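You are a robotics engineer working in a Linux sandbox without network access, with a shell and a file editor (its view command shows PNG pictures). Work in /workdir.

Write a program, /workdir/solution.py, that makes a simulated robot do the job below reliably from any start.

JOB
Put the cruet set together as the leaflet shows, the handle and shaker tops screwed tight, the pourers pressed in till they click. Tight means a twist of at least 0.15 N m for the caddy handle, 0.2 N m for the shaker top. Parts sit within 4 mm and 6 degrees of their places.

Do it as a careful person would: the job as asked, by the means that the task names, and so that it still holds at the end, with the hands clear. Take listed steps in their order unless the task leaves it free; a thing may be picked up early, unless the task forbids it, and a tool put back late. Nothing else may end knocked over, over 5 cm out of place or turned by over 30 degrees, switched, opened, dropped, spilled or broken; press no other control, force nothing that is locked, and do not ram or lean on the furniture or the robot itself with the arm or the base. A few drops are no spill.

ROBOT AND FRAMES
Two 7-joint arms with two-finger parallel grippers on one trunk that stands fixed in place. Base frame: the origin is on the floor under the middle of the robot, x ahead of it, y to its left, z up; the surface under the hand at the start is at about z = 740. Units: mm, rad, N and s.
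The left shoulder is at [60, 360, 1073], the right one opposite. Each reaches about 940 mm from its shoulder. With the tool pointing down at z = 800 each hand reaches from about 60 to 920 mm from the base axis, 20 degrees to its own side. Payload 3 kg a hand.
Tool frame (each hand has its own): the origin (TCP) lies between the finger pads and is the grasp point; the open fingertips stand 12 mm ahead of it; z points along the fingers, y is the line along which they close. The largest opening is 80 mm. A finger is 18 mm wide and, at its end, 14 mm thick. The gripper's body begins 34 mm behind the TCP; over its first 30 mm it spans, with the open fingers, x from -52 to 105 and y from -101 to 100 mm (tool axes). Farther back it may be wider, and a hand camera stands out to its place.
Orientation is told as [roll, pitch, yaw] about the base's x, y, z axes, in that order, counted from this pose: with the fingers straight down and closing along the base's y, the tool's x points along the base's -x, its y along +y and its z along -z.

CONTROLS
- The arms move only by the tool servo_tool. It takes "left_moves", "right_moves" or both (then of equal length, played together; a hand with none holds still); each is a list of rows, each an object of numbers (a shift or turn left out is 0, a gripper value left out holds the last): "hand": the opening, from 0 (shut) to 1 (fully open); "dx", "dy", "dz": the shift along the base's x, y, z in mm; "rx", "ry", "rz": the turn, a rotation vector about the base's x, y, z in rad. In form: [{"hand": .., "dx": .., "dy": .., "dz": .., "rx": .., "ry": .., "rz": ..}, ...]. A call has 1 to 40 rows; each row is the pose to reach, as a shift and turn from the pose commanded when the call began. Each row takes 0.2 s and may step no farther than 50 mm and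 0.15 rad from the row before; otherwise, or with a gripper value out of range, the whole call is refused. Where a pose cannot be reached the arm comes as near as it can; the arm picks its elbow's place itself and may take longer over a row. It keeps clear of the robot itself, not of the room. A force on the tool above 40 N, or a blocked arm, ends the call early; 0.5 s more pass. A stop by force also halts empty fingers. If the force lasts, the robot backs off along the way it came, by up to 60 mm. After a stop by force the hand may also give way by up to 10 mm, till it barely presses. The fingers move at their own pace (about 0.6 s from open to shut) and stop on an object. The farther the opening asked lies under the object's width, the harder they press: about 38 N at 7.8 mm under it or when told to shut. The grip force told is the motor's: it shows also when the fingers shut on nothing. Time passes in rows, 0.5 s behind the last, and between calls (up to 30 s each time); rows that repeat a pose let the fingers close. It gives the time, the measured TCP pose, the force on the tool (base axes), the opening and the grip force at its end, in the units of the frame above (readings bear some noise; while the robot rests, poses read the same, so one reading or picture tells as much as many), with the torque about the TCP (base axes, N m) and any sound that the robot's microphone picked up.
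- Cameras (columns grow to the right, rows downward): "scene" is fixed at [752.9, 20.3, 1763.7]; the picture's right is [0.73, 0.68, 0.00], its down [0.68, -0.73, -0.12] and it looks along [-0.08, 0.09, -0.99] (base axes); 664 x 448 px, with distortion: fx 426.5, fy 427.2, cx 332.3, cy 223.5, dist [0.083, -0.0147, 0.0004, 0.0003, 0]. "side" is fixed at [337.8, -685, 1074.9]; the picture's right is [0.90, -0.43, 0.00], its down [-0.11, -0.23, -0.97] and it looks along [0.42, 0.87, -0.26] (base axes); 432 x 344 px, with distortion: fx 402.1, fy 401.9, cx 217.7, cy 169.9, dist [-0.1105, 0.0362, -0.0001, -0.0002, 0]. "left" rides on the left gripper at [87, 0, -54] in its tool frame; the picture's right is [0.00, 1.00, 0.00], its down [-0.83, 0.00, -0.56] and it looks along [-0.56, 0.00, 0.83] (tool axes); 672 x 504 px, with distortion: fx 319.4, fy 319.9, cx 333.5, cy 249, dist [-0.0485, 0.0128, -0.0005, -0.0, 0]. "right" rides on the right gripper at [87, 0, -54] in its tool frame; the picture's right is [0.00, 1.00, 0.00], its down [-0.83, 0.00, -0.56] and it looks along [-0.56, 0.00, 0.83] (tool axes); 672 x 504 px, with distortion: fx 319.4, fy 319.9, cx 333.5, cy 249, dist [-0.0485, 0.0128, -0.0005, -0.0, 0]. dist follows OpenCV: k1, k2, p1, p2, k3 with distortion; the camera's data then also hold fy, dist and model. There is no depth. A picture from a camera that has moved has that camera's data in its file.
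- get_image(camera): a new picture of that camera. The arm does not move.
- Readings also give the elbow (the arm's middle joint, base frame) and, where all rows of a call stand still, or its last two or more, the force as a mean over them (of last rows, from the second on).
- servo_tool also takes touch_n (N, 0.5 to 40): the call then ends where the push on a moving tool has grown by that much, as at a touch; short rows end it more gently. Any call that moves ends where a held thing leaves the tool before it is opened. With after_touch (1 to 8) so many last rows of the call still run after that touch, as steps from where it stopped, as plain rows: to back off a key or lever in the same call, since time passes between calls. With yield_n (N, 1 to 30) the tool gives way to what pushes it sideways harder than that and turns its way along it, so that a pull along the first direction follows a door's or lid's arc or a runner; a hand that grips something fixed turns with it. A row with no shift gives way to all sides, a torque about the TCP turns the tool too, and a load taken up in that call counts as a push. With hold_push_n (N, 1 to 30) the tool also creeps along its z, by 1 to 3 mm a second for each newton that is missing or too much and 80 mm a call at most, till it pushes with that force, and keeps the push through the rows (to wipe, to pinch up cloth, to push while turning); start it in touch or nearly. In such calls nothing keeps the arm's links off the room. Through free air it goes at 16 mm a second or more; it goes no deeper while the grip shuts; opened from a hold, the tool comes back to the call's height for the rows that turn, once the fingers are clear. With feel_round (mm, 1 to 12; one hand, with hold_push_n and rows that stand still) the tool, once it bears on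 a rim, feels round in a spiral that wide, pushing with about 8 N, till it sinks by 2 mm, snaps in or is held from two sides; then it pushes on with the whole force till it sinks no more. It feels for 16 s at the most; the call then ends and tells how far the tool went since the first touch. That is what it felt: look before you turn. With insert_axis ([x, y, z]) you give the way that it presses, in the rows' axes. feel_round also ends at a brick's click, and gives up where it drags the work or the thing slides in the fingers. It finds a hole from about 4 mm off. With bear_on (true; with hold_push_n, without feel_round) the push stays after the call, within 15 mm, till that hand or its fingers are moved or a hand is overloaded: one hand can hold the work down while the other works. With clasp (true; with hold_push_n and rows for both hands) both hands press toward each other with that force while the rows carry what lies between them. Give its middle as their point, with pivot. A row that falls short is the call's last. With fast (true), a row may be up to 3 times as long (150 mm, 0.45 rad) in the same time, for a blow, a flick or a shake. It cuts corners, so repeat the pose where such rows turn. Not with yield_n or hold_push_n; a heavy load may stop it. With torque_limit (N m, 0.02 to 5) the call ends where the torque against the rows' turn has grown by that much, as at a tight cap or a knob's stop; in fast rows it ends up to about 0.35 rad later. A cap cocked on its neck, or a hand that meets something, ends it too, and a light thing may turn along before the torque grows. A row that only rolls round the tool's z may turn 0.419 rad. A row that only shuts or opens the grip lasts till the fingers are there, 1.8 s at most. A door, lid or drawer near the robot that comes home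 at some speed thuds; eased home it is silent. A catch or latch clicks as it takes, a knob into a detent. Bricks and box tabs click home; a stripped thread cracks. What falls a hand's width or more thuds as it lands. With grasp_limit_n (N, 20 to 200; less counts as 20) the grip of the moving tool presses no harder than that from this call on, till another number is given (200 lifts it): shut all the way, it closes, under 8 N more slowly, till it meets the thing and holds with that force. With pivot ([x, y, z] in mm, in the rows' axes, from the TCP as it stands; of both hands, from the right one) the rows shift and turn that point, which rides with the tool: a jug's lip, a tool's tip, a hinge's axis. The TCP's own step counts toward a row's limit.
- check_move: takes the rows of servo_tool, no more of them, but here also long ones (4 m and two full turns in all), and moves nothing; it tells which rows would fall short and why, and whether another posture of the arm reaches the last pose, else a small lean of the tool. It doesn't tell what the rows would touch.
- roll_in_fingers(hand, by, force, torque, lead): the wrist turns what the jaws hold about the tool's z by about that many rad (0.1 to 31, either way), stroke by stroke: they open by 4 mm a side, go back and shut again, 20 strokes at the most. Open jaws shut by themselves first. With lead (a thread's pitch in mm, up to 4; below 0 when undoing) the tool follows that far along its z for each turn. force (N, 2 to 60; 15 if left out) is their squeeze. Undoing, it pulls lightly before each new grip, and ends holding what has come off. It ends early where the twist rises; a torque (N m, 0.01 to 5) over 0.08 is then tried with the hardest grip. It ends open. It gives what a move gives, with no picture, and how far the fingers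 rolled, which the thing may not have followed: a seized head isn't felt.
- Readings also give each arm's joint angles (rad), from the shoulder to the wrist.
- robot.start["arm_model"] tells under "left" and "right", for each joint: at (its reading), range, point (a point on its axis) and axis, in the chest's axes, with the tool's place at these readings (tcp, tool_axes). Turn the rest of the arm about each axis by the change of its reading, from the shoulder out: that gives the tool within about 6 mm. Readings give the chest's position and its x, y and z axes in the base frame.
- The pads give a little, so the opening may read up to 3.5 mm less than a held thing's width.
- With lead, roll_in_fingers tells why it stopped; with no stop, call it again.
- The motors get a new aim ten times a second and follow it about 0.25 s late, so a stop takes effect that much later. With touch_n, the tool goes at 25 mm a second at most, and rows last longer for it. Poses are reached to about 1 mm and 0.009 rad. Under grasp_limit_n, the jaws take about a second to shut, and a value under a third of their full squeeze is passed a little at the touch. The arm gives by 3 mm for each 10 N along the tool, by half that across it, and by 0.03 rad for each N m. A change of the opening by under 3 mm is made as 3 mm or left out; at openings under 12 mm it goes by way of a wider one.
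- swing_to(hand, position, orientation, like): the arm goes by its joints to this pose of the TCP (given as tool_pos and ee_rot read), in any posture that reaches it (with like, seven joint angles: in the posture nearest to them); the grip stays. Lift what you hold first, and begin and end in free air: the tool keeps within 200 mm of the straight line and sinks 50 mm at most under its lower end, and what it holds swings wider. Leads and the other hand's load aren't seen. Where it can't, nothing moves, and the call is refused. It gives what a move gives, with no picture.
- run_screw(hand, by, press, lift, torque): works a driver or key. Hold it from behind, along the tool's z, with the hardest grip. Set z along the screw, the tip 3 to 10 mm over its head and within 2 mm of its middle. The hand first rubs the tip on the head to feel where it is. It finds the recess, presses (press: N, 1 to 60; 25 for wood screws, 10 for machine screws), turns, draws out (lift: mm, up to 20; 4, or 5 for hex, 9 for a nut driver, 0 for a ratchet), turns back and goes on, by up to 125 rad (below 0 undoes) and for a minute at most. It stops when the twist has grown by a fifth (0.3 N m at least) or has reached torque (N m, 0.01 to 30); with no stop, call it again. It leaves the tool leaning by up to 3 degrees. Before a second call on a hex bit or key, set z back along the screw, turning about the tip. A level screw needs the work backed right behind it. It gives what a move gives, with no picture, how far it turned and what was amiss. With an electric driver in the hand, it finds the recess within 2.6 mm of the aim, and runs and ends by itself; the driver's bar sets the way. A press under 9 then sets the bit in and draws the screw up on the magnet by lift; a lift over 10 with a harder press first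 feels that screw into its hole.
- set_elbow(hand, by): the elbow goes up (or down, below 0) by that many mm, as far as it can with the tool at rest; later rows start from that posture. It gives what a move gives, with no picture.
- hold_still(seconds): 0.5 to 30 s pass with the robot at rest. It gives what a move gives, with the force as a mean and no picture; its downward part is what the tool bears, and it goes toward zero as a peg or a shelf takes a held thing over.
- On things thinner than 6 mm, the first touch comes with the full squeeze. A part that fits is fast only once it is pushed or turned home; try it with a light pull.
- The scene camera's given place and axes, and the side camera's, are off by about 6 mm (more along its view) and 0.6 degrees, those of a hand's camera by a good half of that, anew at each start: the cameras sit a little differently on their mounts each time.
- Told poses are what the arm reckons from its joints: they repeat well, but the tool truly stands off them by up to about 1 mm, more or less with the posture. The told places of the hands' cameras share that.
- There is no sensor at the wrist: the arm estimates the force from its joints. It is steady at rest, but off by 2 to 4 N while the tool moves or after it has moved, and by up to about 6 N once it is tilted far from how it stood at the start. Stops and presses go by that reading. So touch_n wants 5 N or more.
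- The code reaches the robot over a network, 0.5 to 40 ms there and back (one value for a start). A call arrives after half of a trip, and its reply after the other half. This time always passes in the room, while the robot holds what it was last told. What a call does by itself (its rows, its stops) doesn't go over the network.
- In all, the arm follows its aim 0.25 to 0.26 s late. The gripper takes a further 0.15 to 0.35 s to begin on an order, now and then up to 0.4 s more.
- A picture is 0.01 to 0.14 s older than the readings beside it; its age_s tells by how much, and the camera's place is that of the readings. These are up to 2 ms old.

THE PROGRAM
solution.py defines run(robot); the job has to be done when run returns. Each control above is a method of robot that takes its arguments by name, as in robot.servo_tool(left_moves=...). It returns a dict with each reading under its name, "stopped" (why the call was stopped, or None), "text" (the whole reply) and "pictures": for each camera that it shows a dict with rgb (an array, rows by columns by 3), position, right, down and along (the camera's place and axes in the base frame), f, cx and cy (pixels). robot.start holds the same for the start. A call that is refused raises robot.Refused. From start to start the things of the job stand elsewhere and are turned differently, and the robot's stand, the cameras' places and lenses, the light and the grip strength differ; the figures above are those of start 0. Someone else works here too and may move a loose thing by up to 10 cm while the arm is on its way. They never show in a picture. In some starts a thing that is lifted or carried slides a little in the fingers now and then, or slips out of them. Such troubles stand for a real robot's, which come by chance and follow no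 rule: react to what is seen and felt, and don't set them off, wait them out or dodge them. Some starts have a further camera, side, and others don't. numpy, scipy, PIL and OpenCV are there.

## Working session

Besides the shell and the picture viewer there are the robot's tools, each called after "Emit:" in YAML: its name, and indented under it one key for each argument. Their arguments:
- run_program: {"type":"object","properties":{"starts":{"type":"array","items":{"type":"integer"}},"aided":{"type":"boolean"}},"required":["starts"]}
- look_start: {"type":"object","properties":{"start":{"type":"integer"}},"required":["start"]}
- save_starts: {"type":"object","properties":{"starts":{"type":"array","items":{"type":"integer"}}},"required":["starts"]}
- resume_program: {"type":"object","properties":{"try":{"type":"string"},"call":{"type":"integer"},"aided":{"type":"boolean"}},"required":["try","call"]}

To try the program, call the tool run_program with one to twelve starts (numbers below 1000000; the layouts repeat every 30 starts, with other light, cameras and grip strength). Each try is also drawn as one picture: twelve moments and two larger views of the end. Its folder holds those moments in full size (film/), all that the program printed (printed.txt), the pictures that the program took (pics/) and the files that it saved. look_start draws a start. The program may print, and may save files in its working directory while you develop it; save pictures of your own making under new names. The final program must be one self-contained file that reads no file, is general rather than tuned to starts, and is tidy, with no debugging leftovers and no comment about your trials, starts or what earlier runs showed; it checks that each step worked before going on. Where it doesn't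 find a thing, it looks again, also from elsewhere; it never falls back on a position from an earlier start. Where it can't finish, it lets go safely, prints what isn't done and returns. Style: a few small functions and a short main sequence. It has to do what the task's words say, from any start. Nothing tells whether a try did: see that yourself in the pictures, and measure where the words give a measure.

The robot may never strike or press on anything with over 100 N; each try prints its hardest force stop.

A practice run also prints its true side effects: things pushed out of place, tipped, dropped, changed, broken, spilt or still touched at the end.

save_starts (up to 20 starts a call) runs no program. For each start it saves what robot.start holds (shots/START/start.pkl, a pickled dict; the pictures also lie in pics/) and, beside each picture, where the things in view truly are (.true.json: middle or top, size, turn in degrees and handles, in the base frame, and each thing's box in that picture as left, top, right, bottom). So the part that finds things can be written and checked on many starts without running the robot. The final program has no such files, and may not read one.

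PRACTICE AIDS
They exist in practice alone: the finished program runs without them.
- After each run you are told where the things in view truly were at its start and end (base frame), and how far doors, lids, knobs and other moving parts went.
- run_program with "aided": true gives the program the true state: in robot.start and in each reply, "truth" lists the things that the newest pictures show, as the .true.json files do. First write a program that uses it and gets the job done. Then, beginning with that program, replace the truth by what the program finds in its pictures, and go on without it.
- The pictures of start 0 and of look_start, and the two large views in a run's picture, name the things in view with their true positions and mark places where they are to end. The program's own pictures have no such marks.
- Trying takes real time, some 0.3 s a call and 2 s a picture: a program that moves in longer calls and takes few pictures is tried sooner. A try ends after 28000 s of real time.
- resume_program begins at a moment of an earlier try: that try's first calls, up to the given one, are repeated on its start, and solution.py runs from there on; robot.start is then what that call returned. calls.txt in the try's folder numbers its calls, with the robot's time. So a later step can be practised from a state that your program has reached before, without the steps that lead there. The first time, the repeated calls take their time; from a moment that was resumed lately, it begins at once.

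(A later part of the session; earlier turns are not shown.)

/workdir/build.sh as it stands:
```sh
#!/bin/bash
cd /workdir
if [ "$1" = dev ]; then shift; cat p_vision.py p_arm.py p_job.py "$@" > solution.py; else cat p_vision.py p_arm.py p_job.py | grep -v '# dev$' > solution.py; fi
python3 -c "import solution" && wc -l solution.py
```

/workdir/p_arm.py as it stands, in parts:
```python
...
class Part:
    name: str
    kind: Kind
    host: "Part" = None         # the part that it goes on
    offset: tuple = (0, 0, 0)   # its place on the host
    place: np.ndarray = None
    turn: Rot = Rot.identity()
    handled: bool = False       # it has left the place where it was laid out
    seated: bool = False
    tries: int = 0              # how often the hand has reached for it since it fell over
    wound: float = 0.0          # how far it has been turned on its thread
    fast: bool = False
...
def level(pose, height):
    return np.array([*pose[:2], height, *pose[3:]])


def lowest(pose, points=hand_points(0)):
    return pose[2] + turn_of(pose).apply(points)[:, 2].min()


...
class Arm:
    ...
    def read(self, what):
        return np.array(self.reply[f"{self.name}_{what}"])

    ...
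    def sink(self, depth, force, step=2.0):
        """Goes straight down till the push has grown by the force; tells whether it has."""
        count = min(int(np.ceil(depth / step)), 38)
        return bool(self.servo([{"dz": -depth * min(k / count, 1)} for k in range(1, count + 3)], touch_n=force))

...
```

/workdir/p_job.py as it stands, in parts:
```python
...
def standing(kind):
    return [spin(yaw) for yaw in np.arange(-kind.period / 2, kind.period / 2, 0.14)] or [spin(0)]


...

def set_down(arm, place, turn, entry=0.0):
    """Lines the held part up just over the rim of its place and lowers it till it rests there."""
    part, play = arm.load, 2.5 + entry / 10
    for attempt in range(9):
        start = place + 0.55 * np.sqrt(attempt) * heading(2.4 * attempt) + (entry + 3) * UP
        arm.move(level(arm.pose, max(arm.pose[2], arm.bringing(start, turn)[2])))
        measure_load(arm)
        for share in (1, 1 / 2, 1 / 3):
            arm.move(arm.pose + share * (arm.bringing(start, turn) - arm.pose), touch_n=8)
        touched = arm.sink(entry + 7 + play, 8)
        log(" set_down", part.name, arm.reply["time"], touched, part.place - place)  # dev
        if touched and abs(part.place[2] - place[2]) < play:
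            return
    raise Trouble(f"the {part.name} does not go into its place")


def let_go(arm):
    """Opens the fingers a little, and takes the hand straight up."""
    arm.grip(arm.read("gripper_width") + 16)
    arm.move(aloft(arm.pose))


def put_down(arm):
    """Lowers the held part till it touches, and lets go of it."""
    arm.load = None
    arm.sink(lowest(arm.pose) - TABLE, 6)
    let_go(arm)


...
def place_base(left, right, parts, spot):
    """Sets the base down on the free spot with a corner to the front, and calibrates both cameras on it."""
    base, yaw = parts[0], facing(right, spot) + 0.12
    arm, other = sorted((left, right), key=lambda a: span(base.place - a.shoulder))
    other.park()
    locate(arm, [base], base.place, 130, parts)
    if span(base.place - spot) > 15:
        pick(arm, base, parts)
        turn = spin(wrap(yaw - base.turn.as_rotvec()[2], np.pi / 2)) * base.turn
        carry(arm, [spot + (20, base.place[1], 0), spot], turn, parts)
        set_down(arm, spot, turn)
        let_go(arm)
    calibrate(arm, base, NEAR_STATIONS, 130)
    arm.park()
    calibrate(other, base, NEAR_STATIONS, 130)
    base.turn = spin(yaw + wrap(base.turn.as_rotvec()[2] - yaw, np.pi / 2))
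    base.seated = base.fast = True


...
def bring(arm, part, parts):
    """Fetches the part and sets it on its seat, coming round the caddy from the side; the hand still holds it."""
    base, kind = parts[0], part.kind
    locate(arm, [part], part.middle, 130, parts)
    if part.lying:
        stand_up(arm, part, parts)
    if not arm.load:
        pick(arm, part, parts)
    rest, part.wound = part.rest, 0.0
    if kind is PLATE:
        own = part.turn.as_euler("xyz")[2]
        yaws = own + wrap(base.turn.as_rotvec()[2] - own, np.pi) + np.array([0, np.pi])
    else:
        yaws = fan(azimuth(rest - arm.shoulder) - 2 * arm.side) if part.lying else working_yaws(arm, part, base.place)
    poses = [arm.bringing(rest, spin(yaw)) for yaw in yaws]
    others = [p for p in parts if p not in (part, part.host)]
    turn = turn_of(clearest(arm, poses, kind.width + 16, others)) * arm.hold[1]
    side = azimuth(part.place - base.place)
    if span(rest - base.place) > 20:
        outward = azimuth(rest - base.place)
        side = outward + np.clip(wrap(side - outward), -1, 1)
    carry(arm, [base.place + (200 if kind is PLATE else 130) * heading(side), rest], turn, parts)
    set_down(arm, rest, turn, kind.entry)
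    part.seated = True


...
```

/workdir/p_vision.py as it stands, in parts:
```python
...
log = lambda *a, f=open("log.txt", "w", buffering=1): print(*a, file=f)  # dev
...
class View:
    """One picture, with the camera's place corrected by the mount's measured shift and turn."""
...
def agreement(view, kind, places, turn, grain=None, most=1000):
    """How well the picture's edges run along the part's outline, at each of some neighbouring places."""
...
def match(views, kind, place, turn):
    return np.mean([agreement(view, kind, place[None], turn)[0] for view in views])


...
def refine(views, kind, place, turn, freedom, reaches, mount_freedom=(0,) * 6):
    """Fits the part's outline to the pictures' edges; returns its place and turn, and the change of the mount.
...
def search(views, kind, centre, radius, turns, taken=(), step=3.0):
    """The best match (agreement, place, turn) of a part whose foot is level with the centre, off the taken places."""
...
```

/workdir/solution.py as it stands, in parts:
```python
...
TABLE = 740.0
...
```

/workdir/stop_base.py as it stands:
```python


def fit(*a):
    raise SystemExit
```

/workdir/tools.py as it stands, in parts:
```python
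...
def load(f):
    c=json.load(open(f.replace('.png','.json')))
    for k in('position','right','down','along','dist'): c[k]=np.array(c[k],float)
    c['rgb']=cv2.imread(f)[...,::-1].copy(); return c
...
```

```bash
cd /workdir; cat runs/040_start521/pics/073_left.json; cat > t30.py <<'E'
import json, sys, numpy as np
from PIL import Image
import importlib.util
spec = importlib.util.spec_from_file_location('s', 'old/final_v9.py'); S = importlib.util.module_from_spec(spec); spec.loader.exec_module(S)
from scipy.spatial.transform import Rotation as Rot
np.set_printoptions(precision=2, suppress=True)
D = 'runs/040_start521/pics/'
def data(n):
    j = json.load(open(D + n + '.json')); j['rgb'] = np.array(Image.open(D + n + '.png').convert('RGB'))
    for k in ('position', 'right', 'down', 'along', 'dist'): j[k] = np.array(j[k], float)
    return j
for n in ['012_left','015_left','017_left','049_left','052_left','054_left','073_left','079_left','085_left','090_left']:
    j = data(n); print(n, j['position'], 'tcp~', j['position'] + 42*j['down'] + 93.5*j['along'])
E
python3 t30.py; python3 - <<'E'
import pickle,numpy as np
L=pickle.load(open('/workdir/runs/041_start521/log.pkl','rb'))
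np.set_printoptions(precision=2, suppress=True)
for i,l in enumerate(L): print(i+1,l['arm'],l['time'],l['pose'],l['mount']*[1,1,1,57,57,57])
E
grep calibrate runs/041_start521/log.txt; ls runs/041_start521/pics | grep png | tr '\n' ' '
```

```text
{"position": [460.8, 55.1, 867.1], "right": [0.6184, 0.7859, 0.0074], "down": [0.6461, -0.5137, 0.5645], "along": [0.4475, -0.3444, -0.8254], "f": 319.4, "cx": 333.5, "cy": 249.0, "fy": 319.9, "dist": [-0.0485, 0.0128, -0.0005, -0.0, 0], "model": "radial", "age_s": 0.126}1 right 3.9 [ 503.7   -62.   1079.8     0.     -0.      0.59] [0. 0. 0. 0. 0. 0.]
2 right 7.2 [550.8  113.9  979.9    0.     0.    -0.09] [0. 0. 0. 0. 0. 0.]
3 right 10.2 [675.5 -65.8 980.2  -0.   -0.    1.3] [0. 0. 0. 0. 0. 0.]
4 left 16.1 [ 534.    172.8  1080.1     0.     -0.     -0.38] [0. 0. 0. 0. 0. 0.]
5 left 19.2 [635.1  250.4  979.6   -0.    -0.    -1.07] [0. 0. 0. 0. 0. 0.]
6 left 22.2 [554.5   45.   980.     0.     0.     0.32] [0. 0. 0. 0. 0. 0.]
7 left 25.0 [ 568.    371.5  1090.5    -0.     -0.     -0.49] [ 2.43  3.33  2.88 -0.06  0.06  0.2 ]
8 left 27.2 [ 556.9  254.4 1089.5   -0.     0.     0.3] [ 2.43  3.33  2.88 -0.06  0.06  0.2 ]
9 left 33.9 [745.  454.4 954.2   0.   -0.   -0.3] [ 2.43  3.33  2.88 -0.06  0.06  0.2 ]
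10 left 36.1 [749.8 402.4 953.5  -0.    0.    0.5] [ 2.43  3.33  2.88 -0.06  0.06  0.2 ]
11 right 41.8 [ 552.6  -192.5  1089.9    -0.      0.     -0.18] [ 0.37  0.25  0.94  0.06 -0.09 -0.18]
12 right 44.0 [ 577.2  -307.1  1090.4     0.      0.      0.62] [ 0.37  0.25  0.94  0.06 -0.09 -0.18]
13 right 48.4 [ 724.7 -126.6  953.3   -0.     0.    -0.1] [ 0.37  0.25  0.94  0.06 -0.09 -0.18]
14 right 50.6 [ 739.4 -176.2  954.7    0.    -0.     0.7] [ 0.37  0.25  0.94  0.06 -0.09 -0.18]
15 left 57.2 [673.2  145.8  954.    -0.     0.01  -0.77] [ 2.43  3.33  2.88 -0.06  0.06  0.2 ]
16 left 59.4 [654.2   99.1  954.6    0.    -0.     0.02] [ 2.43  3.33  2.88 -0.06  0.06  0.2 ]
17 left 63.2 [720.3  99.4 945.4   0.   -0.   -0. ] [ 2.43  3.33  2.88 -0.06  0.06  0.2 ]
18 left 68.4 [719.8  99.4 835.5   0.   -0.   -0. ] [ 2.43  3.33  2.88 -0.06  0.06  0.2 ]
19 left 71.8 [720.1   99.2  785.7   -0.     0.01   0.01] [ 2.43  3.33  2.88 -0.06  0.06  0.2 ]
20 left 93.9 [529.8    0.4  814.    -0.     0.01  -0.67] [ 2.43  3.33  2.88 -0.06  0.06  0.2 ]
21 left 104.0 [529.5   -1.6  949.9    0.     0.    -0.66] [ 2.43  3.33  2.88 -0.06  0.06  0.2 ]
22 left 106.2 [529.2    0.3  829.8    0.     0.    -0.66] [ 2.43  3.33  2.88 -0.06  0.06  0.2 ]
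23 left 110.6 [528.6   -0.7  860.     0.     0.    -2.16] [ 2.43  3.33  2.88 -0.06  0.06  0.2 ]
24 left 118.0 [529.4   -0.2  859.8    0.    -0.     0.85] [ 2.43  3.33  2.88 -0.06  0.06  0.2 ]
25 right 125.5 [528.9    1.   949.6    0.     0.     0.66] [ 0.37  0.25  0.94  0.06 -0.09 -0.18]
26 right 127.5 [529.6    1.3  830.7    0.     0.     0.66] [ 0.37  0.25  0.94  0.06 -0.09 -0.18]
27 right 131.9 [530.1    0.3  859.1    0.    -0.    -0.85] [ 0.37  0.25  0.94  0.06 -0.09 -0.18]
28 right 139.4 [529.6    0.5  860.1    0.    -0.     2.15] [ 0.37  0.25  0.94  0.06 -0.09 -0.18]
 calibrate right [720.15  99.68 740.  ] [0.87 0.88 0.87] [ 0.37  0.25  0.94  0.06 -0.09 -0.18]
 calibrate left [719.72 100.35 740.  ] [0.86 0.85 0.88] [ 2.43  3.33  2.88 -0.06  0.06  0.2 ]
 calibrate left [528.91   0.82 740.  ] [0.89 0.88 0.88 0.91] [ 2.35  1.58  3.67  0.04 -0.05  0.1 ]
 calibrate right [528.69   0.49 740.  ] [0.91 0.9  0.91 0.9 ] [-0.47  0.26  0.31 -0.07 -0.26 -0.29]
000_left.png 000_right.png 000_scene.png 000_side.png 003_right.png 006_right.png 008_right.png 012_left.png 015_left.png 017_left.png 020_left.png 022_left.png 025_left.png 027_left.png 031_right.png 033_right.png 036_right.png 038_right.png 042_left.png 045_left.png 049_left.png 052_left.png 054_left.png 073_left.png 084_left.png 086_left.png 089_left.png 093_left.png 097_right.png 099_right.png 101_right.png 105_right.png Traceback (most recent call last):
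  File "/workdir/t30.py", line 4, in <module>
    spec = importlib.util.spec_from_file_location('s', 'old/final_v9.py'); S = importlib.util.module_from_spec(spec); spec.loader.exec_module(S)
                                                                                                                      ~~~~~~~~~~~~~~~~~~~~~~~^^^
  File "<frozen importlib._bootstrap_external>", line 1023, in exec_module
  File "<frozen importlib._bootstrap>", line 488, in _call_with_frames_removed
  File "/workdir/old/final_v9.py", line 291, in <module>
    @dataclass(eq=False)
     ~~~~~~~~~^^^^^^^^^^
    return _process_class(cls, init, repr, eq, order, unsafe_hash,
                          frozen, match_args, kw_only, slots,
                          weakref_slot)
    and _is_type(type, cls, dataclasses, dataclasses.KW_ONLY,
        ~~~~~~~~^^^^^^^^^^^^^^^^^^^^^^^^^^^^^^^^^^^^^^^^^^^^^
                 _is_kw_only))):
                 ^^^^^^^^^^^^
    ns = sys.modules.get(cls.__module__).__dict__
         ^^^^^^^^^^^^^^^^^^^^^^^^^^^^^^^^^^^^^^^^
AttributeError: 'NoneType' object has no attribute '__dict__'. Did you mean: '__dir__'?
```

```bash
cd /workdir; cat > t30.py <<'E'
import json, sys, pickle, numpy as np
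from PIL import Image
sys.path.insert(0, 'old'); import final_v9 as S
from scipy.spatial.transform import Rotation as Rot
np.set_printoptions(precision=2, suppress=True)
def data(run, n):
    D = f'runs/{run}_start521/pics/'
    j = json.load(open(D + n + '.json')); j['rgb'] = np.array(Image.open(D + n + '.png').convert('RGB'))
    for k in ('position', 'right', 'down', 'along', 'dist'): j[k] = np.array(j[k], float)
    return j
tcp = lambda j: j['position'] + 42 * j['down'] + 93.5 * j['along']
L = pickle.load(open('runs/041_start521/log.pkl', 'rb'))
names = ['012_left', '015_left', '017_left', '054_left', '073_left']
off = {n: L[k]['pose'][:3] - tcp(data('041', n)) for n, k in zip(names, (3, 4, 5, 18, 19))}
print('told TCP minus camera-derived TCP', off)
for run in ('041', '040'):
    def fixed(n, o=None):
        j = data(run, n); j['position'] = j['position'] + off[o or n]; return j
    views = [S.View(fixed(n)) for n in names[:3]]
    _, place, turn = S.search(views[:1], S.BASE, np.array([720, 100, 740.]), 30, S.standing(S.BASE))
    place, turn, mount = S.refine(views, S.BASE, place, turn, (10, 10, 0, 0, 0, 0.1), (16, 12, 8, 4, 2, 2, 2), mount_freedom=(5, 5, 5, .01, .01, .01))
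    print(run, 'far calibration', place, mount * [1, 1, 1, 57, 57, 57])
    grip = tcp(fixed('054_left'))[2] - 740
    for n in ['073_left'] + ['079_left', '085_left', '090_left', '096_left'] * (run == '040'):
        j = fixed(n, '073_left'); v = S.View(j, mount); t = tcp(j)
        start = t - grip * S.UP; best = None
        sc, p0, turn = S.search([v], S.BASE, start, 4, S.standing(S.BASE))
        places = S.level(p0, start[2]) + np.outer(np.arange(-10, 6, .25), S.UP)
        p = places[S.agreement(v, S.BASE, places, turn).argmax()]
        p, turn, _ = S.refine([v], S.BASE, p, turn, (.4, .4, 1, .01, .01, .02), (6, 3, 2, 2))
        print('  ', n, 'tcp z %.1f' % t[2], 'foot by the grasp %.1f' % start[2], 'foot by the picture %.1f' % p[2], 'diff %.2f' % (p[2] - start[2]), 'score %.2f' % S.match([v], S.BASE, p, turn))
E
python3 t30.py
```

```text
told TCP minus camera-derived TCP {'012_left': array([-1.25, -1.3 ,  0.95]), '015_left': array([-0.78, -0.74,  0.67]), '017_left': array([-1.12, -1.75,  0.69]), '054_left': array([-1.31, -1.59,  0.84]), '073_left': array([-0.91, -1.  ,  0.52])}
041 far calibration [719.71 100.35 740.  ] [ 2.43  3.33  2.86 -0.06  0.06  0.2 ]
   073_left tcp z 814.0 foot by the grasp 768.3 foot by the picture 769.1 diff 0.80 score 0.49
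040 far calibration [719.84 100.86 740.  ] [ 1.67  5.63  1.8  -0.41 -0.09  0.25]
   073_left tcp z 814.2 foot by the grasp 768.2 foot by the picture 769.4 diff 1.11 score 0.42
   079_left tcp z 785.3 foot by the grasp 739.4 foot by the picture 742.3 diff 2.92 score 0.48
   085_left tcp z 785.1 foot by the grasp 739.2 foot by the picture 740.7 diff 1.52 score 0.39
   090_left tcp z 785.2 foot by the grasp 739.3 foot by the picture 742.4 diff 3.14 score 0.44
   096_left tcp z 785.4 foot by the grasp 739.5 foot by the picture 743.7 diff 4.20 score 0.64
```

```bash
cd /workdir; echo "set_down residuals (z) in logged runs, by part"; grep -h "set_down" runs/0{28,29,38,39}_start*/log.txt | python3 -c "
import sys,re,collections,numpy as np
d=collections.defaultdict(list)
for l in sys.stdin:
    m=re.match(r' set_down (.*?) ([\d.]+) (True|False) \[(.*)\]',l)
    if m: d[m[1].split(' of ')[0].replace('first ','').replace('second ','')].append((m[3]=='True',float(m[4].split()[2])))
for k,v in d.items():
    z=np.array([b for a,b in v]); print(k,len(v),'untouched',sum(not a for a,b in v),'sorted ends',np.sort(z)[:5],np.sort(z)[-8:],'sd %.2f'%z.std())
"
```

```text
set_down residuals (z) in logged runs, by part
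base 48 untouched 0 sorted ends [-1.04 -0.77 -0.66 -0.44 -0.41] [0.63 0.69 0.72 0.73 0.8  0.96 0.98 1.49] sd 0.50
gallery plate 37 untouched 0 sorted ends [-0.63  0.47  0.56  0.57  0.62] [1.17 1.17 1.17 1.23 1.25 1.27 1.36 4.01] sd 0.60
handle 36 untouched 0 sorted ends [-0.05  0.05  0.36  0.38  0.38] [0.89 0.92 0.92 0.94 0.97 1.06 1.08 1.35] sd 0.27
jar 72 untouched 0 sorted ends [-0.64 -0.55 -0.48 -0.41 -0.38] [0.82 0.91 0.93 0.97 0.99 1.03 1.21 2.41] sd 0.45
top 79 untouched 0 sorted ends [-0.52 -0.27 -0.13 -0.12 -0.08] [1.08 4.97 4.97 5.06 5.12 5.6  6.05 6.53] sd 1.51
oil bottle 36 untouched 0 sorted ends [-0.43 -0.19 -0.14 -0.14 -0.13] [0.37 0.4  0.57 0.83 0.93 0.94 1.08 1.2 ] sd 0.36
vinegar bottle 36 untouched 0 sorted ends [-0.67 -0.29 -0.29 -0.17 -0.07] [0.48 0.48 0.48 0.5  0.51 0.89 0.93 1.09] sd 0.34
pourer 72 untouched 0 sorted ends [-0.37 -0.29 -0.28 -0.23 -0.1 ] [0.61 0.61 0.63 0.65 0.66 0.71 0.76 0.78] sd 0.25
```

```bash
cd /workdir; cp p_job.py old/p_job_v9.py; cp p_arm.py old/p_arm_v9.py; python3 - <<'E'
def sub(f, pairs):
    s = open(f).read()
    for a, b in pairs:
        assert s.count(a) == 1, a
        s = s.replace(a, b)
    open(f, 'w').write(s)
sub('p_job.py', [
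('''        set_down(arm, spot, turn)
        let_go(arm)
''', '''        put_down(arm)
'''),
('''def set_down(arm, place, turn, entry=0.0):
    """Lines the held part up just over the rim of its place and lowers it till it rests there."""
    part, play = arm.load, 2.5 + entry / 10
''', '''def set_down(arm, place, turn):
    """Lines the held part up just over the rim of its seat and lowers it till it rests there."""
    part, entry = arm.load, arm.load.kind.entry
    play = 2.5 + entry / 10
'''),
('set_down(arm, rest, turn, kind.entry)', 'set_down(arm, rest, turn)'),
('arm.sink(lowest(arm.pose) - TABLE, 6)', 'arm.sink(lowest(arm.pose) - TABLE, 8)'),
])
sub('p_arm.py', [('    host: "Part" = None         # the part that it goes on', '    host: object = None         # the part that it goes on')])
E
cat > bias.py <<'E'


_survey = survey
def survey(left, right, parts):
    spot = _survey(left, right, parts)
    sign = 1 if int(left.robot.start["left_tool_pos"][0] * 10) % 2 else -1
    for arm in (left, right):
        arm.mount = arm.mount + (0, 4 * sign, -2 * sign, -0.007 * sign, 0, 0)
    log(" calibrate BIAS", sign)
    return spot
E
./build.sh dev hooks.py stop_base.py bias.py
python3 - <<'E'
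import importlib.util
spec = importlib.util.spec_from_file_location('s', '/workdir/solution.py'); S = importlib.util.module_from_spec(spec); spec.loader.exec_module(S); print('loads by spec')
E
```

```text
1092 solution.py
loads by spec
```

Emit:
run_program:
  starts: [521,463,464,468,471,472,473,475]
  aided: true

```text
start 521: the program ran to its end; ended at 141 s after 82 calls; force stops 0; side effects: none; picture: runs/042_start521/film.png
truly, at the start (base frame, mm): caddy base middle [718.0, 100.0, 774.0], turned 171.0 degrees; gallery plate middle [746.0, 433.0, 759.0], turned -86.0 degrees; oil bottle middle [852.0, -73.0, 806.0], turned 98.0 degrees; vinegar bottle middle [867.0, -172.0, 806.0], turned 98.0 degrees; shaker jar middle [778.0, -84.0, 790.0], turned 98.0 degrees; shaker jar middle [793.0, -183.0, 790.0], turned 98.0 degrees; caddy handle middle [860.0, 333.0, 804.0], turned 94.0 degrees; pourer middle [851.0, 485.0, 775.0], turned 94.0 degrees; pourer middle [856.0, 410.0, 775.0], turned 94.0 degrees; shaker top middle [708.0, -94.0, 754.0], turned 98.0 degrees; shaker top middle [722.0, -193.0, 754.0], turned 98.0 degrees; grey bottle tray middle [787.0, -133.0, 747.0], turned -82.0 degrees
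truly, at the end (base frame, mm): caddy base middle [529.0, -1.0, 774.0], turned 132.0 degrees; gallery plate middle [746.0, 433.0, 759.0], turned -86.0 degrees; oil bottle middle [852.0, -73.0, 806.0], turned 98.0 degrees; vinegar bottle middle [867.0, -172.0, 806.0], turned 98.0 degrees; shaker jar middle [778.0, -84.0, 790.0], turned 98.0 degrees; shaker jar middle [793.0, -183.0, 790.0], turned 98.0 degrees; caddy handle middle [860.0, 333.0, 804.0], turned 94.0 degrees; pourer middle [851.0, 485.0, 775.0], turned 94.0 degrees; pourer middle [856.0, 410.0, 775.0], turned 94.0 degrees; shaker top middle [708.0, -94.0, 754.0], turned 98.0 degrees; shaker top middle [722.0, -193.0, 754.0], turned 98.0 degrees; grey bottle tray middle [787.0, -133.0, 747.0], turned -82.0 degrees

start 463: the program ran to its end; ended at 208 s after 118 calls; force stops 0; side effects: none; picture: runs/042_start463/film.png
truly, at the start (base frame, mm): caddy base middle [575.0, 9.0, 774.0], turned 33.0 degrees; gallery plate middle [600.0, 293.0, 759.0], turned -83.0 degrees; oil bottle middle [726.0, -181.0, 806.0], turned 90.0 degrees; vinegar bottle middle [725.0, -281.0, 806.0], turned 90.0 degrees; shaker jar middle [651.0, -181.0, 790.0], turned 90.0 degrees; shaker jar middle [650.0, -281.0, 790.0], turned 90.0 degrees; caddy handle middle [718.0, 199.0, 804.0], turned 97.0 degrees; pourer middle [702.0, 350.0, 775.0], turned 97.0 degrees; pourer middle [710.0, 275.0, 775.0], turned 97.0 degrees; shaker top middle [580.0, -180.0, 754.0], turned 90.0 degrees; shaker top middle [579.0, -280.0, 754.0], turned 90.0 degrees; grey caddy tray middle [627.0, 271.0, 750.0], turned -83.0 degrees; grey bottle tray middle [653.0, -231.0, 747.0], turned -90.0 degrees; tea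 towel middle [790.0, -499.0, 763.0], its own corners [[923.0, -412.0, 762.0], [906.0, -496.0, 741.0], [693.0, -536.0, 741.0], [814.0, -472.0, 785.0]], 24% lying open
truly, at the end (base frame, mm): caddy base middle [399.0, -1.0, 774.0], turned 52.0 degrees; gallery plate middle [600.0, 293.0, 759.0], turned -83.0 degrees; oil bottle middle [726.0, -181.0, 806.0], turned 90.0 degrees; vinegar bottle middle [725.0, -281.0, 806.0], turned 90.0 degrees; shaker jar middle [651.0, -181.0, 790.0], turned 90.0 degrees; shaker jar middle [650.0, -281.0, 790.0], turned 90.0 degrees; caddy handle middle [718.0, 199.0, 804.0], turned 97.0 degrees; pourer middle [702.0, 350.0, 775.0], turned 97.0 degrees; pourer middle [710.0, 275.0, 775.0], turned 97.0 degrees; shaker top middle [580.0, -180.0, 754.0], turned 90.0 degrees; shaker top middle [579.0, -280.0, 754.0], turned 90.0 degrees; grey bottle tray middle [653.0, -231.0, 747.0], turned -90.0 degrees; grey caddy tray middle [627.0, 271.0, 750.0], turned -83.0 degrees
Trouble: the base is not to be seen

start 464: the program ran to its end; ended at 149 s after 82 calls; force stops 0; side effects: none; picture: runs/042_start464/film.png
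truly, at the start (base frame, mm): caddy base middle [789.0, -29.0, 774.0], turned 171.0 degrees; gallery plate middle [708.0, 261.0, 759.0], turned -84.0 degrees; oil bottle middle [808.0, -212.0, 806.0], turned 97.0 degrees; vinegar bottle middle [821.0, -311.0, 806.0], turned 97.0 degrees; shaker jar middle [734.0, -221.0, 790.0], turned 97.0 degrees; shaker jar middle [746.0, -320.0, 790.0], turned 97.0 degrees; caddy handle middle [825.0, 166.0, 804.0], turned 96.0 degrees; pourer middle [810.0, 317.0, 775.0], turned 96.0 degrees; pourer middle [818.0, 243.0, 775.0], turned 96.0 degrees; shaker top middle [663.0, -230.0, 754.0], turned 97.0 degrees; shaker top middle [676.0, -329.0, 754.0], turned 97.0 degrees; grey caddy tray middle [735.0, 239.0, 750.0], turned -84.0 degrees; grey bottle tray middle [742.0, -270.0, 747.0], turned -83.0 degrees
truly, at the end (base frame, mm): caddy base middle [485.0, -1.0, 774.0], turned 135.0 degrees; gallery plate middle [708.0, 261.0, 759.0], turned -84.0 degrees; oil bottle middle [808.0, -212.0, 806.0], turned 97.0 degrees; vinegar bottle middle [821.0, -311.0, 806.0], turned 97.0 degrees; shaker jar middle [734.0, -221.0, 790.0], turned 97.0 degrees; shaker jar middle [746.0, -320.0, 790.0], turned 97.0 degrees; caddy handle middle [825.0, 166.0, 804.0], turned 96.0 degrees; pourer middle [810.0, 317.0, 775.0], turned 96.0 degrees; pourer middle [818.0, 243.0, 775.0], turned 96.0 degrees; shaker top middle [663.0, -230.0, 754.0], turned 97.0 degrees; shaker top middle [676.0, -329.0, 754.0], turned 97.0 degrees; grey caddy tray middle [735.0, 239.0, 750.0], turned -84.0 degrees; grey bottle tray middle [742.0, -270.0, 747.0], turned -83.0 degrees

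start 468: the program ran to its end; ended at 146 s after 86 calls; force stops 0; side effects: none; picture: runs/042_start468/film.png
truly, at the start (base frame, mm): caddy base middle [611.0, 157.0, 774.0], turned -65.0 degrees; gallery plate middle [609.0, 439.0, 759.0], turned -102.0 degrees; oil bottle middle [720.0, -59.0, 806.0], turned 92.0 degrees; vinegar bottle middle [723.0, -159.0, 806.0], turned 92.0 degrees; shaker jar middle [645.0, -62.0, 790.0], turned 92.0 degrees; shaker jar middle [648.0, -162.0, 790.0], turned 92.0 degrees; caddy handle middle [692.0, 313.0, 804.0], turned 78.0 degrees; pourer middle [724.0, 461.0, 775.0], turned 78.0 degrees; pourer middle [709.0, 388.0, 775.0], turned 78.0 degrees; shaker top middle [574.0, -65.0, 754.0], turned 92.0 degrees; shaker top middle [577.0, -165.0, 754.0], turned 92.0 degrees; grey bottle tray middle [648.0, -112.0, 747.0], turned -88.0 degrees; grey caddy tray middle [629.0, 410.0, 750.0], turned -102.0 degrees; tea towel middle [790.0, -399.0, 763.0], its own corners [[923.0, -312.0, 762.0], [906.0, -396.0, 741.0], [693.0, -436.0, 741.0], [813.0, -372.0, 785.0]], 24% lying open
truly, at the end (base frame, mm): caddy base middle [394.0, 0.0, 774.0], turned -37.0 degrees; gallery plate middle [609.0, 439.0, 759.0], turned -102.0 degrees; oil bottle middle [720.0, -59.0, 806.0], turned 92.0 degrees; vinegar bottle middle [723.0, -159.0, 806.0], turned 92.0 degrees; shaker jar middle [645.0, -62.0, 790.0], turned 92.0 degrees; shaker jar middle [648.0, -162.0, 790.0], turned 92.0 degrees; caddy handle middle [692.0, 313.0, 804.0], turned 78.0 degrees; pourer middle [724.0, 461.0, 775.0], turned 78.0 degrees; pourer middle [709.0, 388.0, 775.0], turned 78.0 degrees; shaker top middle [574.0,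 -65.0, 754.0], turned 92.0 degrees; shaker top middle [577.0, -165.0, 754.0], turned 92.0 degrees; grey bottle tray middle [648.0, -112.0, 747.0], turned -88.0 degrees; grey caddy tray middle [629.0, 410.0, 750.0], turned -102.0 degrees

start 471: the program ran to its end; ended at 152 s after 85 calls; force stops 0; side effects: none; picture: runs/042_start471/film.png
truly, at the start (base frame, mm): caddy base middle [756.0, 79.0, 774.0], turned -78.0 degrees; gallery plate middle [698.0, 354.0, 759.0], turned -86.0 degrees; oil bottle middle [801.0, -111.0, 806.0], turned 91.0 degrees; vinegar bottle middle [804.0, -211.0, 806.0], turned 91.0 degrees; shaker jar middle [726.0, -113.0, 790.0], turned 91.0 degrees; shaker jar middle [729.0, -213.0, 790.0], turned 91.0 degrees; caddy handle middle [812.0, 254.0, 804.0], turned 94.0 degrees; pourer middle [803.0, 406.0, 775.0], turned 94.0 degrees; pourer middle [808.0, 331.0, 775.0], turned 94.0 degrees; shaker top middle [655.0, -115.0, 754.0], turned 91.0 degrees; shaker top middle [658.0, -215.0, 754.0], turned 91.0 degrees; grey bottle tray middle [729.0, -163.0, 747.0], turned -89.0 degrees; grey caddy tray middle [725.0, 331.0, 750.0], turned -86.0 degrees
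truly, at the end (base frame, mm): caddy base middle [474.0, -2.0, 774.0], turned -44.0 degrees; gallery plate middle [698.0, 354.0, 759.0], turned -86.0 degrees; oil bottle middle [801.0, -111.0, 806.0], turned 91.0 degrees; vinegar bottle middle [804.0, -211.0, 806.0], turned 91.0 degrees; shaker jar middle [726.0, -113.0, 790.0], turned 91.0 degrees; shaker jar middle [729.0, -213.0, 790.0], turned 91.0 degrees; caddy handle middle [812.0, 254.0, 804.0], turned 94.0 degrees; pourer middle [803.0, 406.0, 775.0], turned 94.0 degrees; pourer middle [808.0, 331.0, 775.0], turned 94.0 degrees; shaker top middle [655.0, -115.0, 754.0], turned 91.0 degrees; shaker top middle [658.0, -215.0, 754.0], turned 91.0 degrees; grey bottle tray middle [729.0, -163.0, 747.0], turned -89.0 degrees; grey caddy tray middle [725.0, 331.0, 750.0], turned -86.0 degrees

start 472: the program ran to its end; ended at 142 s after 80 calls; force stops 0; side effects: none; picture: runs/042_start472/film.png
truly, at the start (base frame, mm): caddy base middle [707.0, -26.0, 774.0], turned -140.0 degrees; gallery plate middle [662.0, 282.0, 759.0], turned -87.0 degrees; oil bottle middle [763.0, -234.0, 806.0], turned 95.0 degrees; vinegar bottle middle [772.0, -334.0, 806.0], turned 95.0 degrees; shaker jar middle [688.0, -241.0, 790.0], turned 95.0 degrees; shaker jar middle [698.0, -341.0, 790.0], turned 95.0 degrees; caddy handle middle [774.0, 180.0, 804.0], turned 93.0 degrees; pourer middle [767.0, 332.0, 775.0], turned 93.0 degrees; pourer middle [771.0, 257.0, 775.0], turned 93.0 degrees; shaker top middle [618.0, -248.0, 754.0], turned 95.0 degrees; shaker top middle [627.0, -348.0, 754.0], turned 95.0 degrees; grey caddy tray middle [688.0, 258.0, 750.0], turned -87.0 degrees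; grey bottle tray middle [695.0, -291.0, 747.0], turned -85.0 degrees; cruet leaflet middle [950.0, 35.0, 873.0], turned -93.0 degrees
truly, at the end (base frame, mm): caddy base middle [438.0, 0.0, 774.0], turned -132.0 degrees; gallery plate middle [662.0, 282.0, 759.0], turned -87.0 degrees; oil bottle middle [763.0, -234.0, 806.0], turned 95.0 degrees; vinegar bottle middle [772.0, -334.0, 806.0], turned 95.0 degrees; shaker jar middle [688.0, -241.0, 790.0], turned 95.0 degrees; shaker jar middle [698.0, -341.0, 790.0], turned 95.0 degrees; caddy handle middle [774.0, 180.0, 804.0], turned 93.0 degrees; pourer middle [767.0, 332.0, 775.0], turned 93.0 degrees; pourer middle [771.0, 257.0, 775.0], turned 93.0 degrees; shaker top middle [618.0, -248.0, 754.0], turned 95.0 degrees; shaker top middle [627.0, -348.0, 754.0], turned 95.0 degrees; grey caddy tray middle [688.0, 258.0, 750.0], turned -87.0 degrees; grey bottle tray middle [695.0, -291.0, 747.0], turned -85.0 degrees

start 473: the program ran to its end; ended at 141 s after 80 calls; force stops 0; side effects: none; picture: runs/042_start473/film.png
truly, at the start (base frame, mm): caddy base middle [625.0, 72.0, 774.0], turned -152.0 degrees; gallery plate middle [659.0, 340.0, 759.0], turned -92.0 degrees; oil bottle middle [752.0, -170.0, 806.0], turned 90.0 degrees; vinegar bottle middle [753.0, -270.0, 806.0], turned 90.0 degrees; shaker jar middle [677.0, -170.0, 790.0], turned 90.0 degrees; shaker jar middle [678.0, -270.0, 790.0], turned 90.0 degrees; caddy handle middle [763.0, 229.0, 804.0], turned 88.0 degrees; pourer middle [769.0, 381.0, 775.0], turned 88.0 degrees; pourer middle [766.0, 306.0, 775.0], turned 88.0 degrees; shaker top middle [606.0, -171.0, 754.0], turned 90.0 degrees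; shaker top middle [607.0, -271.0, 754.0], turned 90.0 degrees; grey bottle tray middle [680.0, -220.0, 747.0], turned -90.0 degrees; grey caddy tray middle [683.0, 314.0, 750.0], turned -92.0 degrees; tea towel middle [840.0, -499.0, 763.0], its own corners [[973.0, -412.0, 762.0], [956.0, -496.0, 741.0], [743.0, -536.0, 741.0], [864.0, -472.0, 785.0]], 24% lying open; cruet leaflet middle [942.0, 62.0, 873.0], turned -86.0 degrees
truly, at the end (base frame, mm): caddy base middle [428.0, 0.0, 774.0], turned -130.0 degrees; gallery plate middle [659.0, 340.0, 759.0], turned -92.0 degrees; oil bottle middle [752.0, -170.0, 806.0], turned 90.0 degrees; vinegar bottle middle [753.0, -270.0, 806.0], turned 90.0 degrees; shaker jar middle [677.0, -170.0, 790.0], turned 90.0 degrees; shaker jar middle [678.0, -270.0, 790.0], turned 90.0 degrees; caddy handle middle [763.0, 229.0, 804.0], turned 88.0 degrees; pourer middle [769.0, 381.0, 775.0], turned 88.0 degrees; pourer middle [766.0, 306.0, 775.0], turned 88.0 degrees; shaker top middle [606.0, -171.0, 754.0], turned 90.0 degrees; shaker top middle [607.0, -271.0, 754.0], turned 90.0 degrees; grey bottle tray middle [680.0, -220.0, 747.0], turned -90.0 degrees; grey caddy tray middle [683.0, 314.0, 750.0], turned -92.0 degrees

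start 475: the program ran to its end; ended at 139 s after 80 calls; force stops 0; side effects: none; picture: runs/042_start475/film.png
truly, at the start (base frame, mm): caddy base middle [642.0, 63.0, 774.0], turned -69.0 degrees; gallery plate middle [651.0, 357.0, 759.0], turned -82.0 degrees; oil bottle middle [773.0, -130.0, 806.0], turned 92.0 degrees; vinegar bottle middle [776.0, -230.0, 806.0], turned 92.0 degrees; shaker jar middle [698.0, -132.0, 790.0], turned 92.0 degrees; shaker jar middle [701.0, -232.0, 790.0], turned 92.0 degrees; caddy handle middle [772.0, 266.0, 804.0], turned 98.0 degrees; pourer middle [751.0, 417.0, 775.0], turned 98.0 degrees; pourer middle [762.0, 343.0, 775.0], turned 98.0 degrees; shaker top middle [627.0, -134.0, 754.0], turned 92.0 degrees; shaker top middle [630.0, -234.0, 754.0], turned 92.0 degrees; grey caddy tray middle [679.0, 336.0, 750.0], turned -82.0 degrees; grey bottle tray middle [702.0, -182.0, 747.0], turned -88.0 degrees; cruet leaflet middle [944.0, 91.0, 873.0], turned -90.0 degrees; tea towel middle [840.0, -449.0, 763.0], its own corners [[973.0, -362.0, 762.0], [956.0, -446.0, 741.0], [743.0, -486.0, 741.0], [863.0, -422.0, 785.0]], 24% lying open
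truly, at the end (base frame, mm): caddy base middle [449.0, 1.0, 774.0], turned -42.0 degrees; gallery plate middle [651.0, 357.0, 759.0], turned -82.0 degrees; oil bottle middle [773.0, -130.0, 806.0], turned 92.0 degrees; vinegar bottle middle [776.0, -230.0, 806.0], turned 92.0 degrees; shaker jar middle [698.0, -132.0, 790.0], turned 92.0 degrees; shaker jar middle [701.0, -232.0, 790.0], turned 92.0 degrees; caddy handle middle [772.0, 266.0, 804.0], turned 98.0 degrees; pourer middle [751.0, 417.0, 775.0], turned 98.0 degrees; pourer middle [762.0, 343.0, 775.0], turned 98.0 degrees; shaker top middle [627.0, -134.0, 754.0], turned 92.0 degrees; shaker top middle [630.0, -234.0, 754.0], turned 92.0 degrees; grey bottle tray middle [702.0, -182.0, 747.0], turned -88.0 degrees; grey caddy tray middle [679.0, 336.0, 750.0], turned -82.0 degrees
```

```bash
cd /workdir; for s in 521 463 464 468 471 472 473 475; do echo "== $s"; grep -E "calibrate|TROUBLE|stop " runs/042_start$s/log.txt | cut -c1-150; done; echo; sed -n '/BIAS/,$p' runs/042_start463/log.txt | cut -c1-210 | head -90
```

```text
== 521
 calibrate right [719.75 100.07 740.  ] [0.87 0.88 0.87] [ 0.    0.85  0.31 -0.02 -0.18 -0.04]
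 calibrate left [719.68  99.9  740.  ] [0.86 0.84 0.87] [2.59 1.28 4.24 0.23 0.13 0.15]
 calibrate BIAS -1
   stop 100.1 [528.9   -0.6  785.4    0.     0.    -0.67] [-0.2 -0.1 -1.6] stopped in row 17 (left hand): the force on the tool changed by as much as 
 calibrate left [529.67  -0.88 740.  ] [0.9  0.87 0.88 0.91] [2.54 0.93 3.49 0.15 0.   0.04]
 calibrate right [529.55  -1.73 740.  ] [0.9  0.9  0.89 0.93] [-1.04 -1.03 -0.03  0.31 -0.33 -0.22]
== 463
 calibrate right [575.23   9.65 740.  ] [0.85 0.87 0.85] [ 0.94  2.65 -3.2  -0.14  0.18 -0.07]
 calibrate left [574.33   8.93 740.  ] [0.85 0.87 0.85] [ 0.62 -0.66 -3.61  0.15 -0.06 -0.07]
 calibrate BIAS 1
   stop 93.9 [399.7    0.2  786.1   -0.     0.01   0.33] [ 0.2  0.3 -2.7] stopped in row 17 (left hand): the force on the tool changed by as much as w
 calibrate left [400.61  -1.64 740.  ] [ 0.89  0.   -0.05 -0.  ] [ 2.46  1.81 -3.5   0.08  0.18  0.14]
TROUBLE the base is not to be seen
   stop 165.6 [400.3   -0.4  786.3    0.     0.01  -0.02] [-1.1  0.9 -0.9] stopped in row 17 (right hand): the force on the tool changed by as much as
 calibrate right [399.4   -0.27 740.  ] [0.91 0.9  0.91 0.89] [ 1.28  2.71 -3.35 -0.15  0.19 -0.06]
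 calibrate left [399.22  -0.93 740.  ] [0.89 0.88 0.87 0.88] [-0.    0.52 -4.38 -0.08 -0.12 -0.15]
== 464
 calibrate right [789.71 -28.38 740.  ] [0.88 0.9  0.86] [-0.34  0.61 -5.37 -0.29 -0.42 -0.13]
 calibrate left [788.79 -29.11 740.  ] [0.89 0.88 0.89] [-1.05 -1.35  7.33  0.04  0.13 -0.15]
 calibrate BIAS -1
   stop 105.1 [484.5   -0.3  786.8    0.    -0.15  -0.63] [ 0.1  0.  -1.4] stopped in row 17 (right hand): the force on the tool changed by as much as
 calibrate right [485.15  -0.34 740.  ] [0.9  0.9  0.92 0.9 ] [ 0.72 -1.16 -5.43 -0.04 -0.26 -0.  ]
 calibrate left [484.48  -0.53 740.  ] [0.92 0.91 0.91 0.91] [-1.44 -0.91  7.26  0.01  0.07 -0.2 ]
== 468
 calibrate right [612.22 157.09 740.  ] [0.83 0.87 0.84] [ 1.95 -0.79 -1.96  0.05  0.45  0.06]
 calibrate left [611.46 157.74 740.  ] [0.86 0.86 0.88] [ 2.19 -1.58  2.46 -0.08  0.16  0.03]
 calibrate BIAS 1
   stop 104.4 [394.2    0.2  786.2   -0.     0.     0.48] [ 0.4  1.6 -1.9] stopped in row 17 (left hand): the force on the tool changed by as much as 
 calibrate left [394.16   0.29 740.  ] [0.9  0.91 0.89 0.92] [ 1.42 -0.74  2.25 -0.19  0.03 -0.07]
 calibrate right [394.73  -0.13 740.  ] [0.89 0.89 0.89 0.9 ] [ 1.59 -1.58 -2.01  0.17  0.37  0.06]
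== 471
 calibrate right [756.46  78.62 740.  ] [0.89 0.9  0.88] [ 2.98  0.45  2.23  0.23 -0.32 -0.24]
 calibrate left [755.48  78.75 740.  ] [0.89 0.88 0.89] [ 0.68  4.45 -2.14  0.44 -0.11  0.03]
 calibrate BIAS 1
   stop 108.9 [475.4   -0.   785.2    0.    -0.01   0.6 ] [ 0.2 -1.4 -4.3] stopped in row 18 (left hand): the force on the tool changed by as much as 
 calibrate left [474.1  -0.9 740. ] [0.92 0.9  0.89 0.92] [ 2.27  4.94 -2.36  0.32 -0.2   0.09]
 calibrate right [474.36  -1.59 740.  ] [0.91 0.9  0.92 0.92] [ 3.08  0.4   2.28  0.23 -0.33 -0.2 ]
== 472
 calibrate right [706.45 -25.21 740.  ] [0.87 0.87 0.87] [-3.73 -0.3  -1.56  0.09 -0.26  0.11]
 calibrate left [706.72 -26.22 740.  ] [0.8  0.81 0.81] [-0.58 -2.88  2.59  0.11 -0.29 -0.03]
 calibrate BIAS -1
   stop 99.3 [436.3    0.   786.4   -0.    -0.01   0.16] [-3.2  2.2 -2.1] stopped in row 18 (right hand): the force on the tool changed by as much as 
 calibrate right [437.93   0.31 740.  ] [0.9  0.89 0.89 0.92] [-2.83 -0.21 -1.03  0.14 -0.3   0.12]
 calibrate left [438.03  -0.2  740.  ] [0.85 0.84 0.87 0.86] [ 0.43 -3.08  2.77  0.13 -0.31 -0.03]
== 473
 calibrate right [624.96  72.26 740.  ] [0.82 0.85 0.8 ] [-0.07  1.01  2.97 -0.01 -0.04 -0.04]
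 calibrate left [624.75  71.76 740.  ] [0.83 0.83 0.86] [-0.8   2.25 -4.99  0.22  0.32 -0.14]
 calibrate BIAS -1
   stop 98.2 [427.2    0.3  786.1    0.     0.     0.37] [ 0.4 -0.5 -1.3] stopped in row 18 (left hand): the force on the tool changed by as much as w
 calibrate left [427.26   0.4  740.  ] [0.89 0.85 0.86 0.87] [-0.58  2.44 -5.09  0.24  0.33 -0.23]
 calibrate right [427.49   0.45 740.  ] [0.9  0.87 0.88 0.88] [-0.41  0.41  3.02  0.04 -0.02  0.  ]
== 475
 calibrate right [641.91  63.57 740.  ] [0.87 0.89 0.87] [ 0.7  -2.05 -1.9  -0.19  0.15  0.05]
 calibrate left [641.95  62.94 740.  ] [0.87 0.88 0.89] [-0.34  2.31  4.26 -0.29 -0.21 -0.04]
 calibrate BIAS -1
   stop 96.2 [448.     0.6  786.3    0.    -0.     0.48] [-0.3 -0.6 -2. ] stopped in row 18 (left hand): the force on the tool changed by as much as w
 calibrate left [448.81   0.81 740.  ] [0.9  0.91 0.91 0.92] [-0.05  3.1   3.63 -0.45 -0.17 -0.04]
 calibrate right [448.71   0.7  740.  ] [0.9  0.89 0.91 0.91] [ 0.18 -1.58 -2.39 -0.29  0.28  0.09]

 calibrate BIAS 1
   pic 15 left 59.9
   pic 16 left 62.1
   search [(0.83, 576.0, 8.0, 740.0), (0.0, 574.0, 9.0, 740.0)]
 sighted base 6 0.83 [575.89   8.43 740.  ] [0. 0. 1.]
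     T base err [ 0.89 -0.57  0.  ] true [575.0, 9.0, 774.0] yaw 33.0 tilt 0
   pic 17 left 65.7
   measure base 0.81 [574.77   9.72 740.  ] [-1.12  1.28  0.  ] [ 0.    0.   -0.11]
     T base err [-0.23  0.72  0.  ] true [575.0, 9.0, 774.0] yaw 33.0 tilt 0
   pic 18 left 70.8
   measure base 0.59 [575.32  10.18 740.  ] [0.55 0.46 0.  ] [0.   0.   0.05]
     T base err [0.32 1.18 0.  ] true [575.0, 9.0, 774.0] yaw 33.0 tilt 0
   pic 19 left 74.2
   measure base 0.4 [575.4   10.31 740.  ] [0.08 0.13 0.  ] [ 0.    0.   -0.08]
     T base err [0.4  1.31 0.  ] true [575.0, 9.0, 774.0] yaw 33.0 tilt 0
 grasp base 76.0 [575.3  11.1 785.8  -0.    0.   -0. ] 23.3 27.4
 carry base 76.0 [814 814 814 814 814 814 814 814] [399.69  -0.03   0.    -0.     0.     0.33]
   stop 93.9 [399.7    0.2  786.1   -0.     0.01   0.33] [ 0.2  0.3 -2.7] stopped in row 17 (left hand): the force on the tool changed by as much as was asked; the commanded pose now lies on the row's line, as 
   pic 20 left 100.4
   search [(0.88, 400.0, -1.0, 740.0), (0.88, 400.0, -1.0, 740.0), (0.88, 400.0, -1.0, 740.0), (0.88, 400.0, -1.0, 740.0)]
   pic 21 left 102.5
   pic 22 left 107.0
   pic 23 left 114.5
 calibrate left [400.61  -1.64 740.  ] [ 0.89  0.   -0.05 -0.  ] [ 2.46  1.81 -3.5   0.08  0.18  0.14]
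   pic 24 left 119.3
   search [(0.59, 468.0, 53.0, 740.0), (0.53, 468.0, 53.0, 740.0), (0.48, 471.0, 52.0, 740.0), (0.42, 469.0, 53.0, 740.0)]
   pic 25 left 124.3
   search [(0.51, 464.0, 53.0, 740.0), (0.51, 464.0, 53.0, 740.0), (0.42, 462.0, 53.0, 740.0), (0.36, 464.0, 53.0, 740.0)]
TROUBLE the base is not to be seen
   pic 26 right 134.6
   pic 27 right 136.9
   search [(0.87, 466.0, 55.0, 740.0), (0.87, 466.0, 55.0, 740.0), (0.87, 466.0, 55.0, 740.0), (0.87, 466.0, 55.0, 740.0)]
 sighted base 130 0.87 [466.07  55.47 740.  ] [0. 0. 1.]
     T base err [2.07 1.47 0.  ] true [464.0, 54.0, 774.0] yaw 53.0 tilt 0
   pic 28 right 142.8
   measure base 0.85 [464.5  53.9 740. ] [-1.57 -1.57  0.  ] [0.   0.   0.06]
     T base err [ 0.5 -0.1  0. ] true [464.0, 54.0, 774.0] yaw 53.0 tilt 0
   pic 29 right 148.0
   measure base 0.58 [464.83  53.66 740.  ] [ 0.33 -0.24  0.  ] [0. 0. 0.]
     T base err [ 0.83 -0.34  0.  ] true [464.0, 54.0, 774.0] yaw 53.0 tilt 0
   pic 30 right 151.3
   measure base 0.43 [464.86  53.59 740.  ] [ 0.04 -0.07  0.  ] [0.   0.   0.05]
     T base err [ 0.86 -0.41  0.  ] true [464.0, 54.0, 774.0] yaw 53.0 tilt 0
 grasp base 153.1 [464.8  53.7 786.3   0.    0.    0. ] 23.7 26.8
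 carry base 153.1 [814 814 814 814 814] [399.72   0.     0.     0.     0.    -0.02]
   stop 165.6 [400.3   -0.4  786.3    0.     0.01  -0.02] [-1.1  0.9 -0.9] stopped in row 17 (right hand): the force on the tool changed by as much as was asked; the commanded pose now lies on the row's line, a
   pic 31 right 171.4
   search [(0.87, 400.0, 0.0, 740.0), (0.87, 399.0, 0.0, 740.0), (0.87, 399.0, 0.0, 740.0), (0.87, 399.0, 0.0, 740.0)]
   pic 32 right 173.6
   pic 33 right 178.1
   pic 34 right 185.6
 calibrate right [399.4   -0.27 740.  ] [0.91 0.9  0.91 0.89] [ 1.28  2.71 -3.35 -0.15  0.19 -0.06]
   pic 35 left 194.2
   search [(0.87, 401.0, -2.0, 740.0), (0.87, 401.0, -2.0, 740.0), (0.87, 401.0, -2.0, 740.0), (0.87, 401.0, -2.0, 740.0)]
   pic 36 left 196.3
   pic 37 left 200.8
   pic 38 left 208.3
 calibrate left [399.22  -0.93 740.  ] [0.89 0.88 0.87 0.88] [-0.    0.52 -4.38 -0.08 -0.12 -0.15]
```

```bash
cd /workdir; ./build.sh; grep -nE "log\(|note\(|# dev|pickle|open\(|truth" solution.py; echo "long lines: $(awk 'length>120' solution.py | wc -l)"; cp solution.py old/final_v10.py; md5sum solution.py; diff old/final_v9.py solution.py
```

```text
1025 solution.py
long lines: 0
cb49328fe47d88dc56039a5b3e30ff33  solution.py
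295c295
<     host: "Part" = None         # the part that it goes on
---
>     host: object = None         # the part that it goes on
737,739c737,740
< def set_down(arm, place, turn, entry=0.0):
<     """Lines the held part up just over the rim of its place and lowers it till it rests there."""
<     part, play = arm.load, 2.5 + entry / 10
---
> def set_down(arm, place, turn):
>     """Lines the held part up just over the rim of its seat and lowers it till it rests there."""
>     part, entry = arm.load, arm.load.kind.entry
>     play = 2.5 + entry / 10
761c762
<     arm.sink(lowest(arm.pose) - TABLE, 6)
---
>     arm.sink(lowest(arm.pose) - TABLE, 8)
916,917c917
<         set_down(arm, spot, turn)
<         let_go(arm)
---
>         put_down(arm)
968c968
<     set_down(arm, rest, turn, kind.entry)
---
>     set_down(arm, rest, turn)
```

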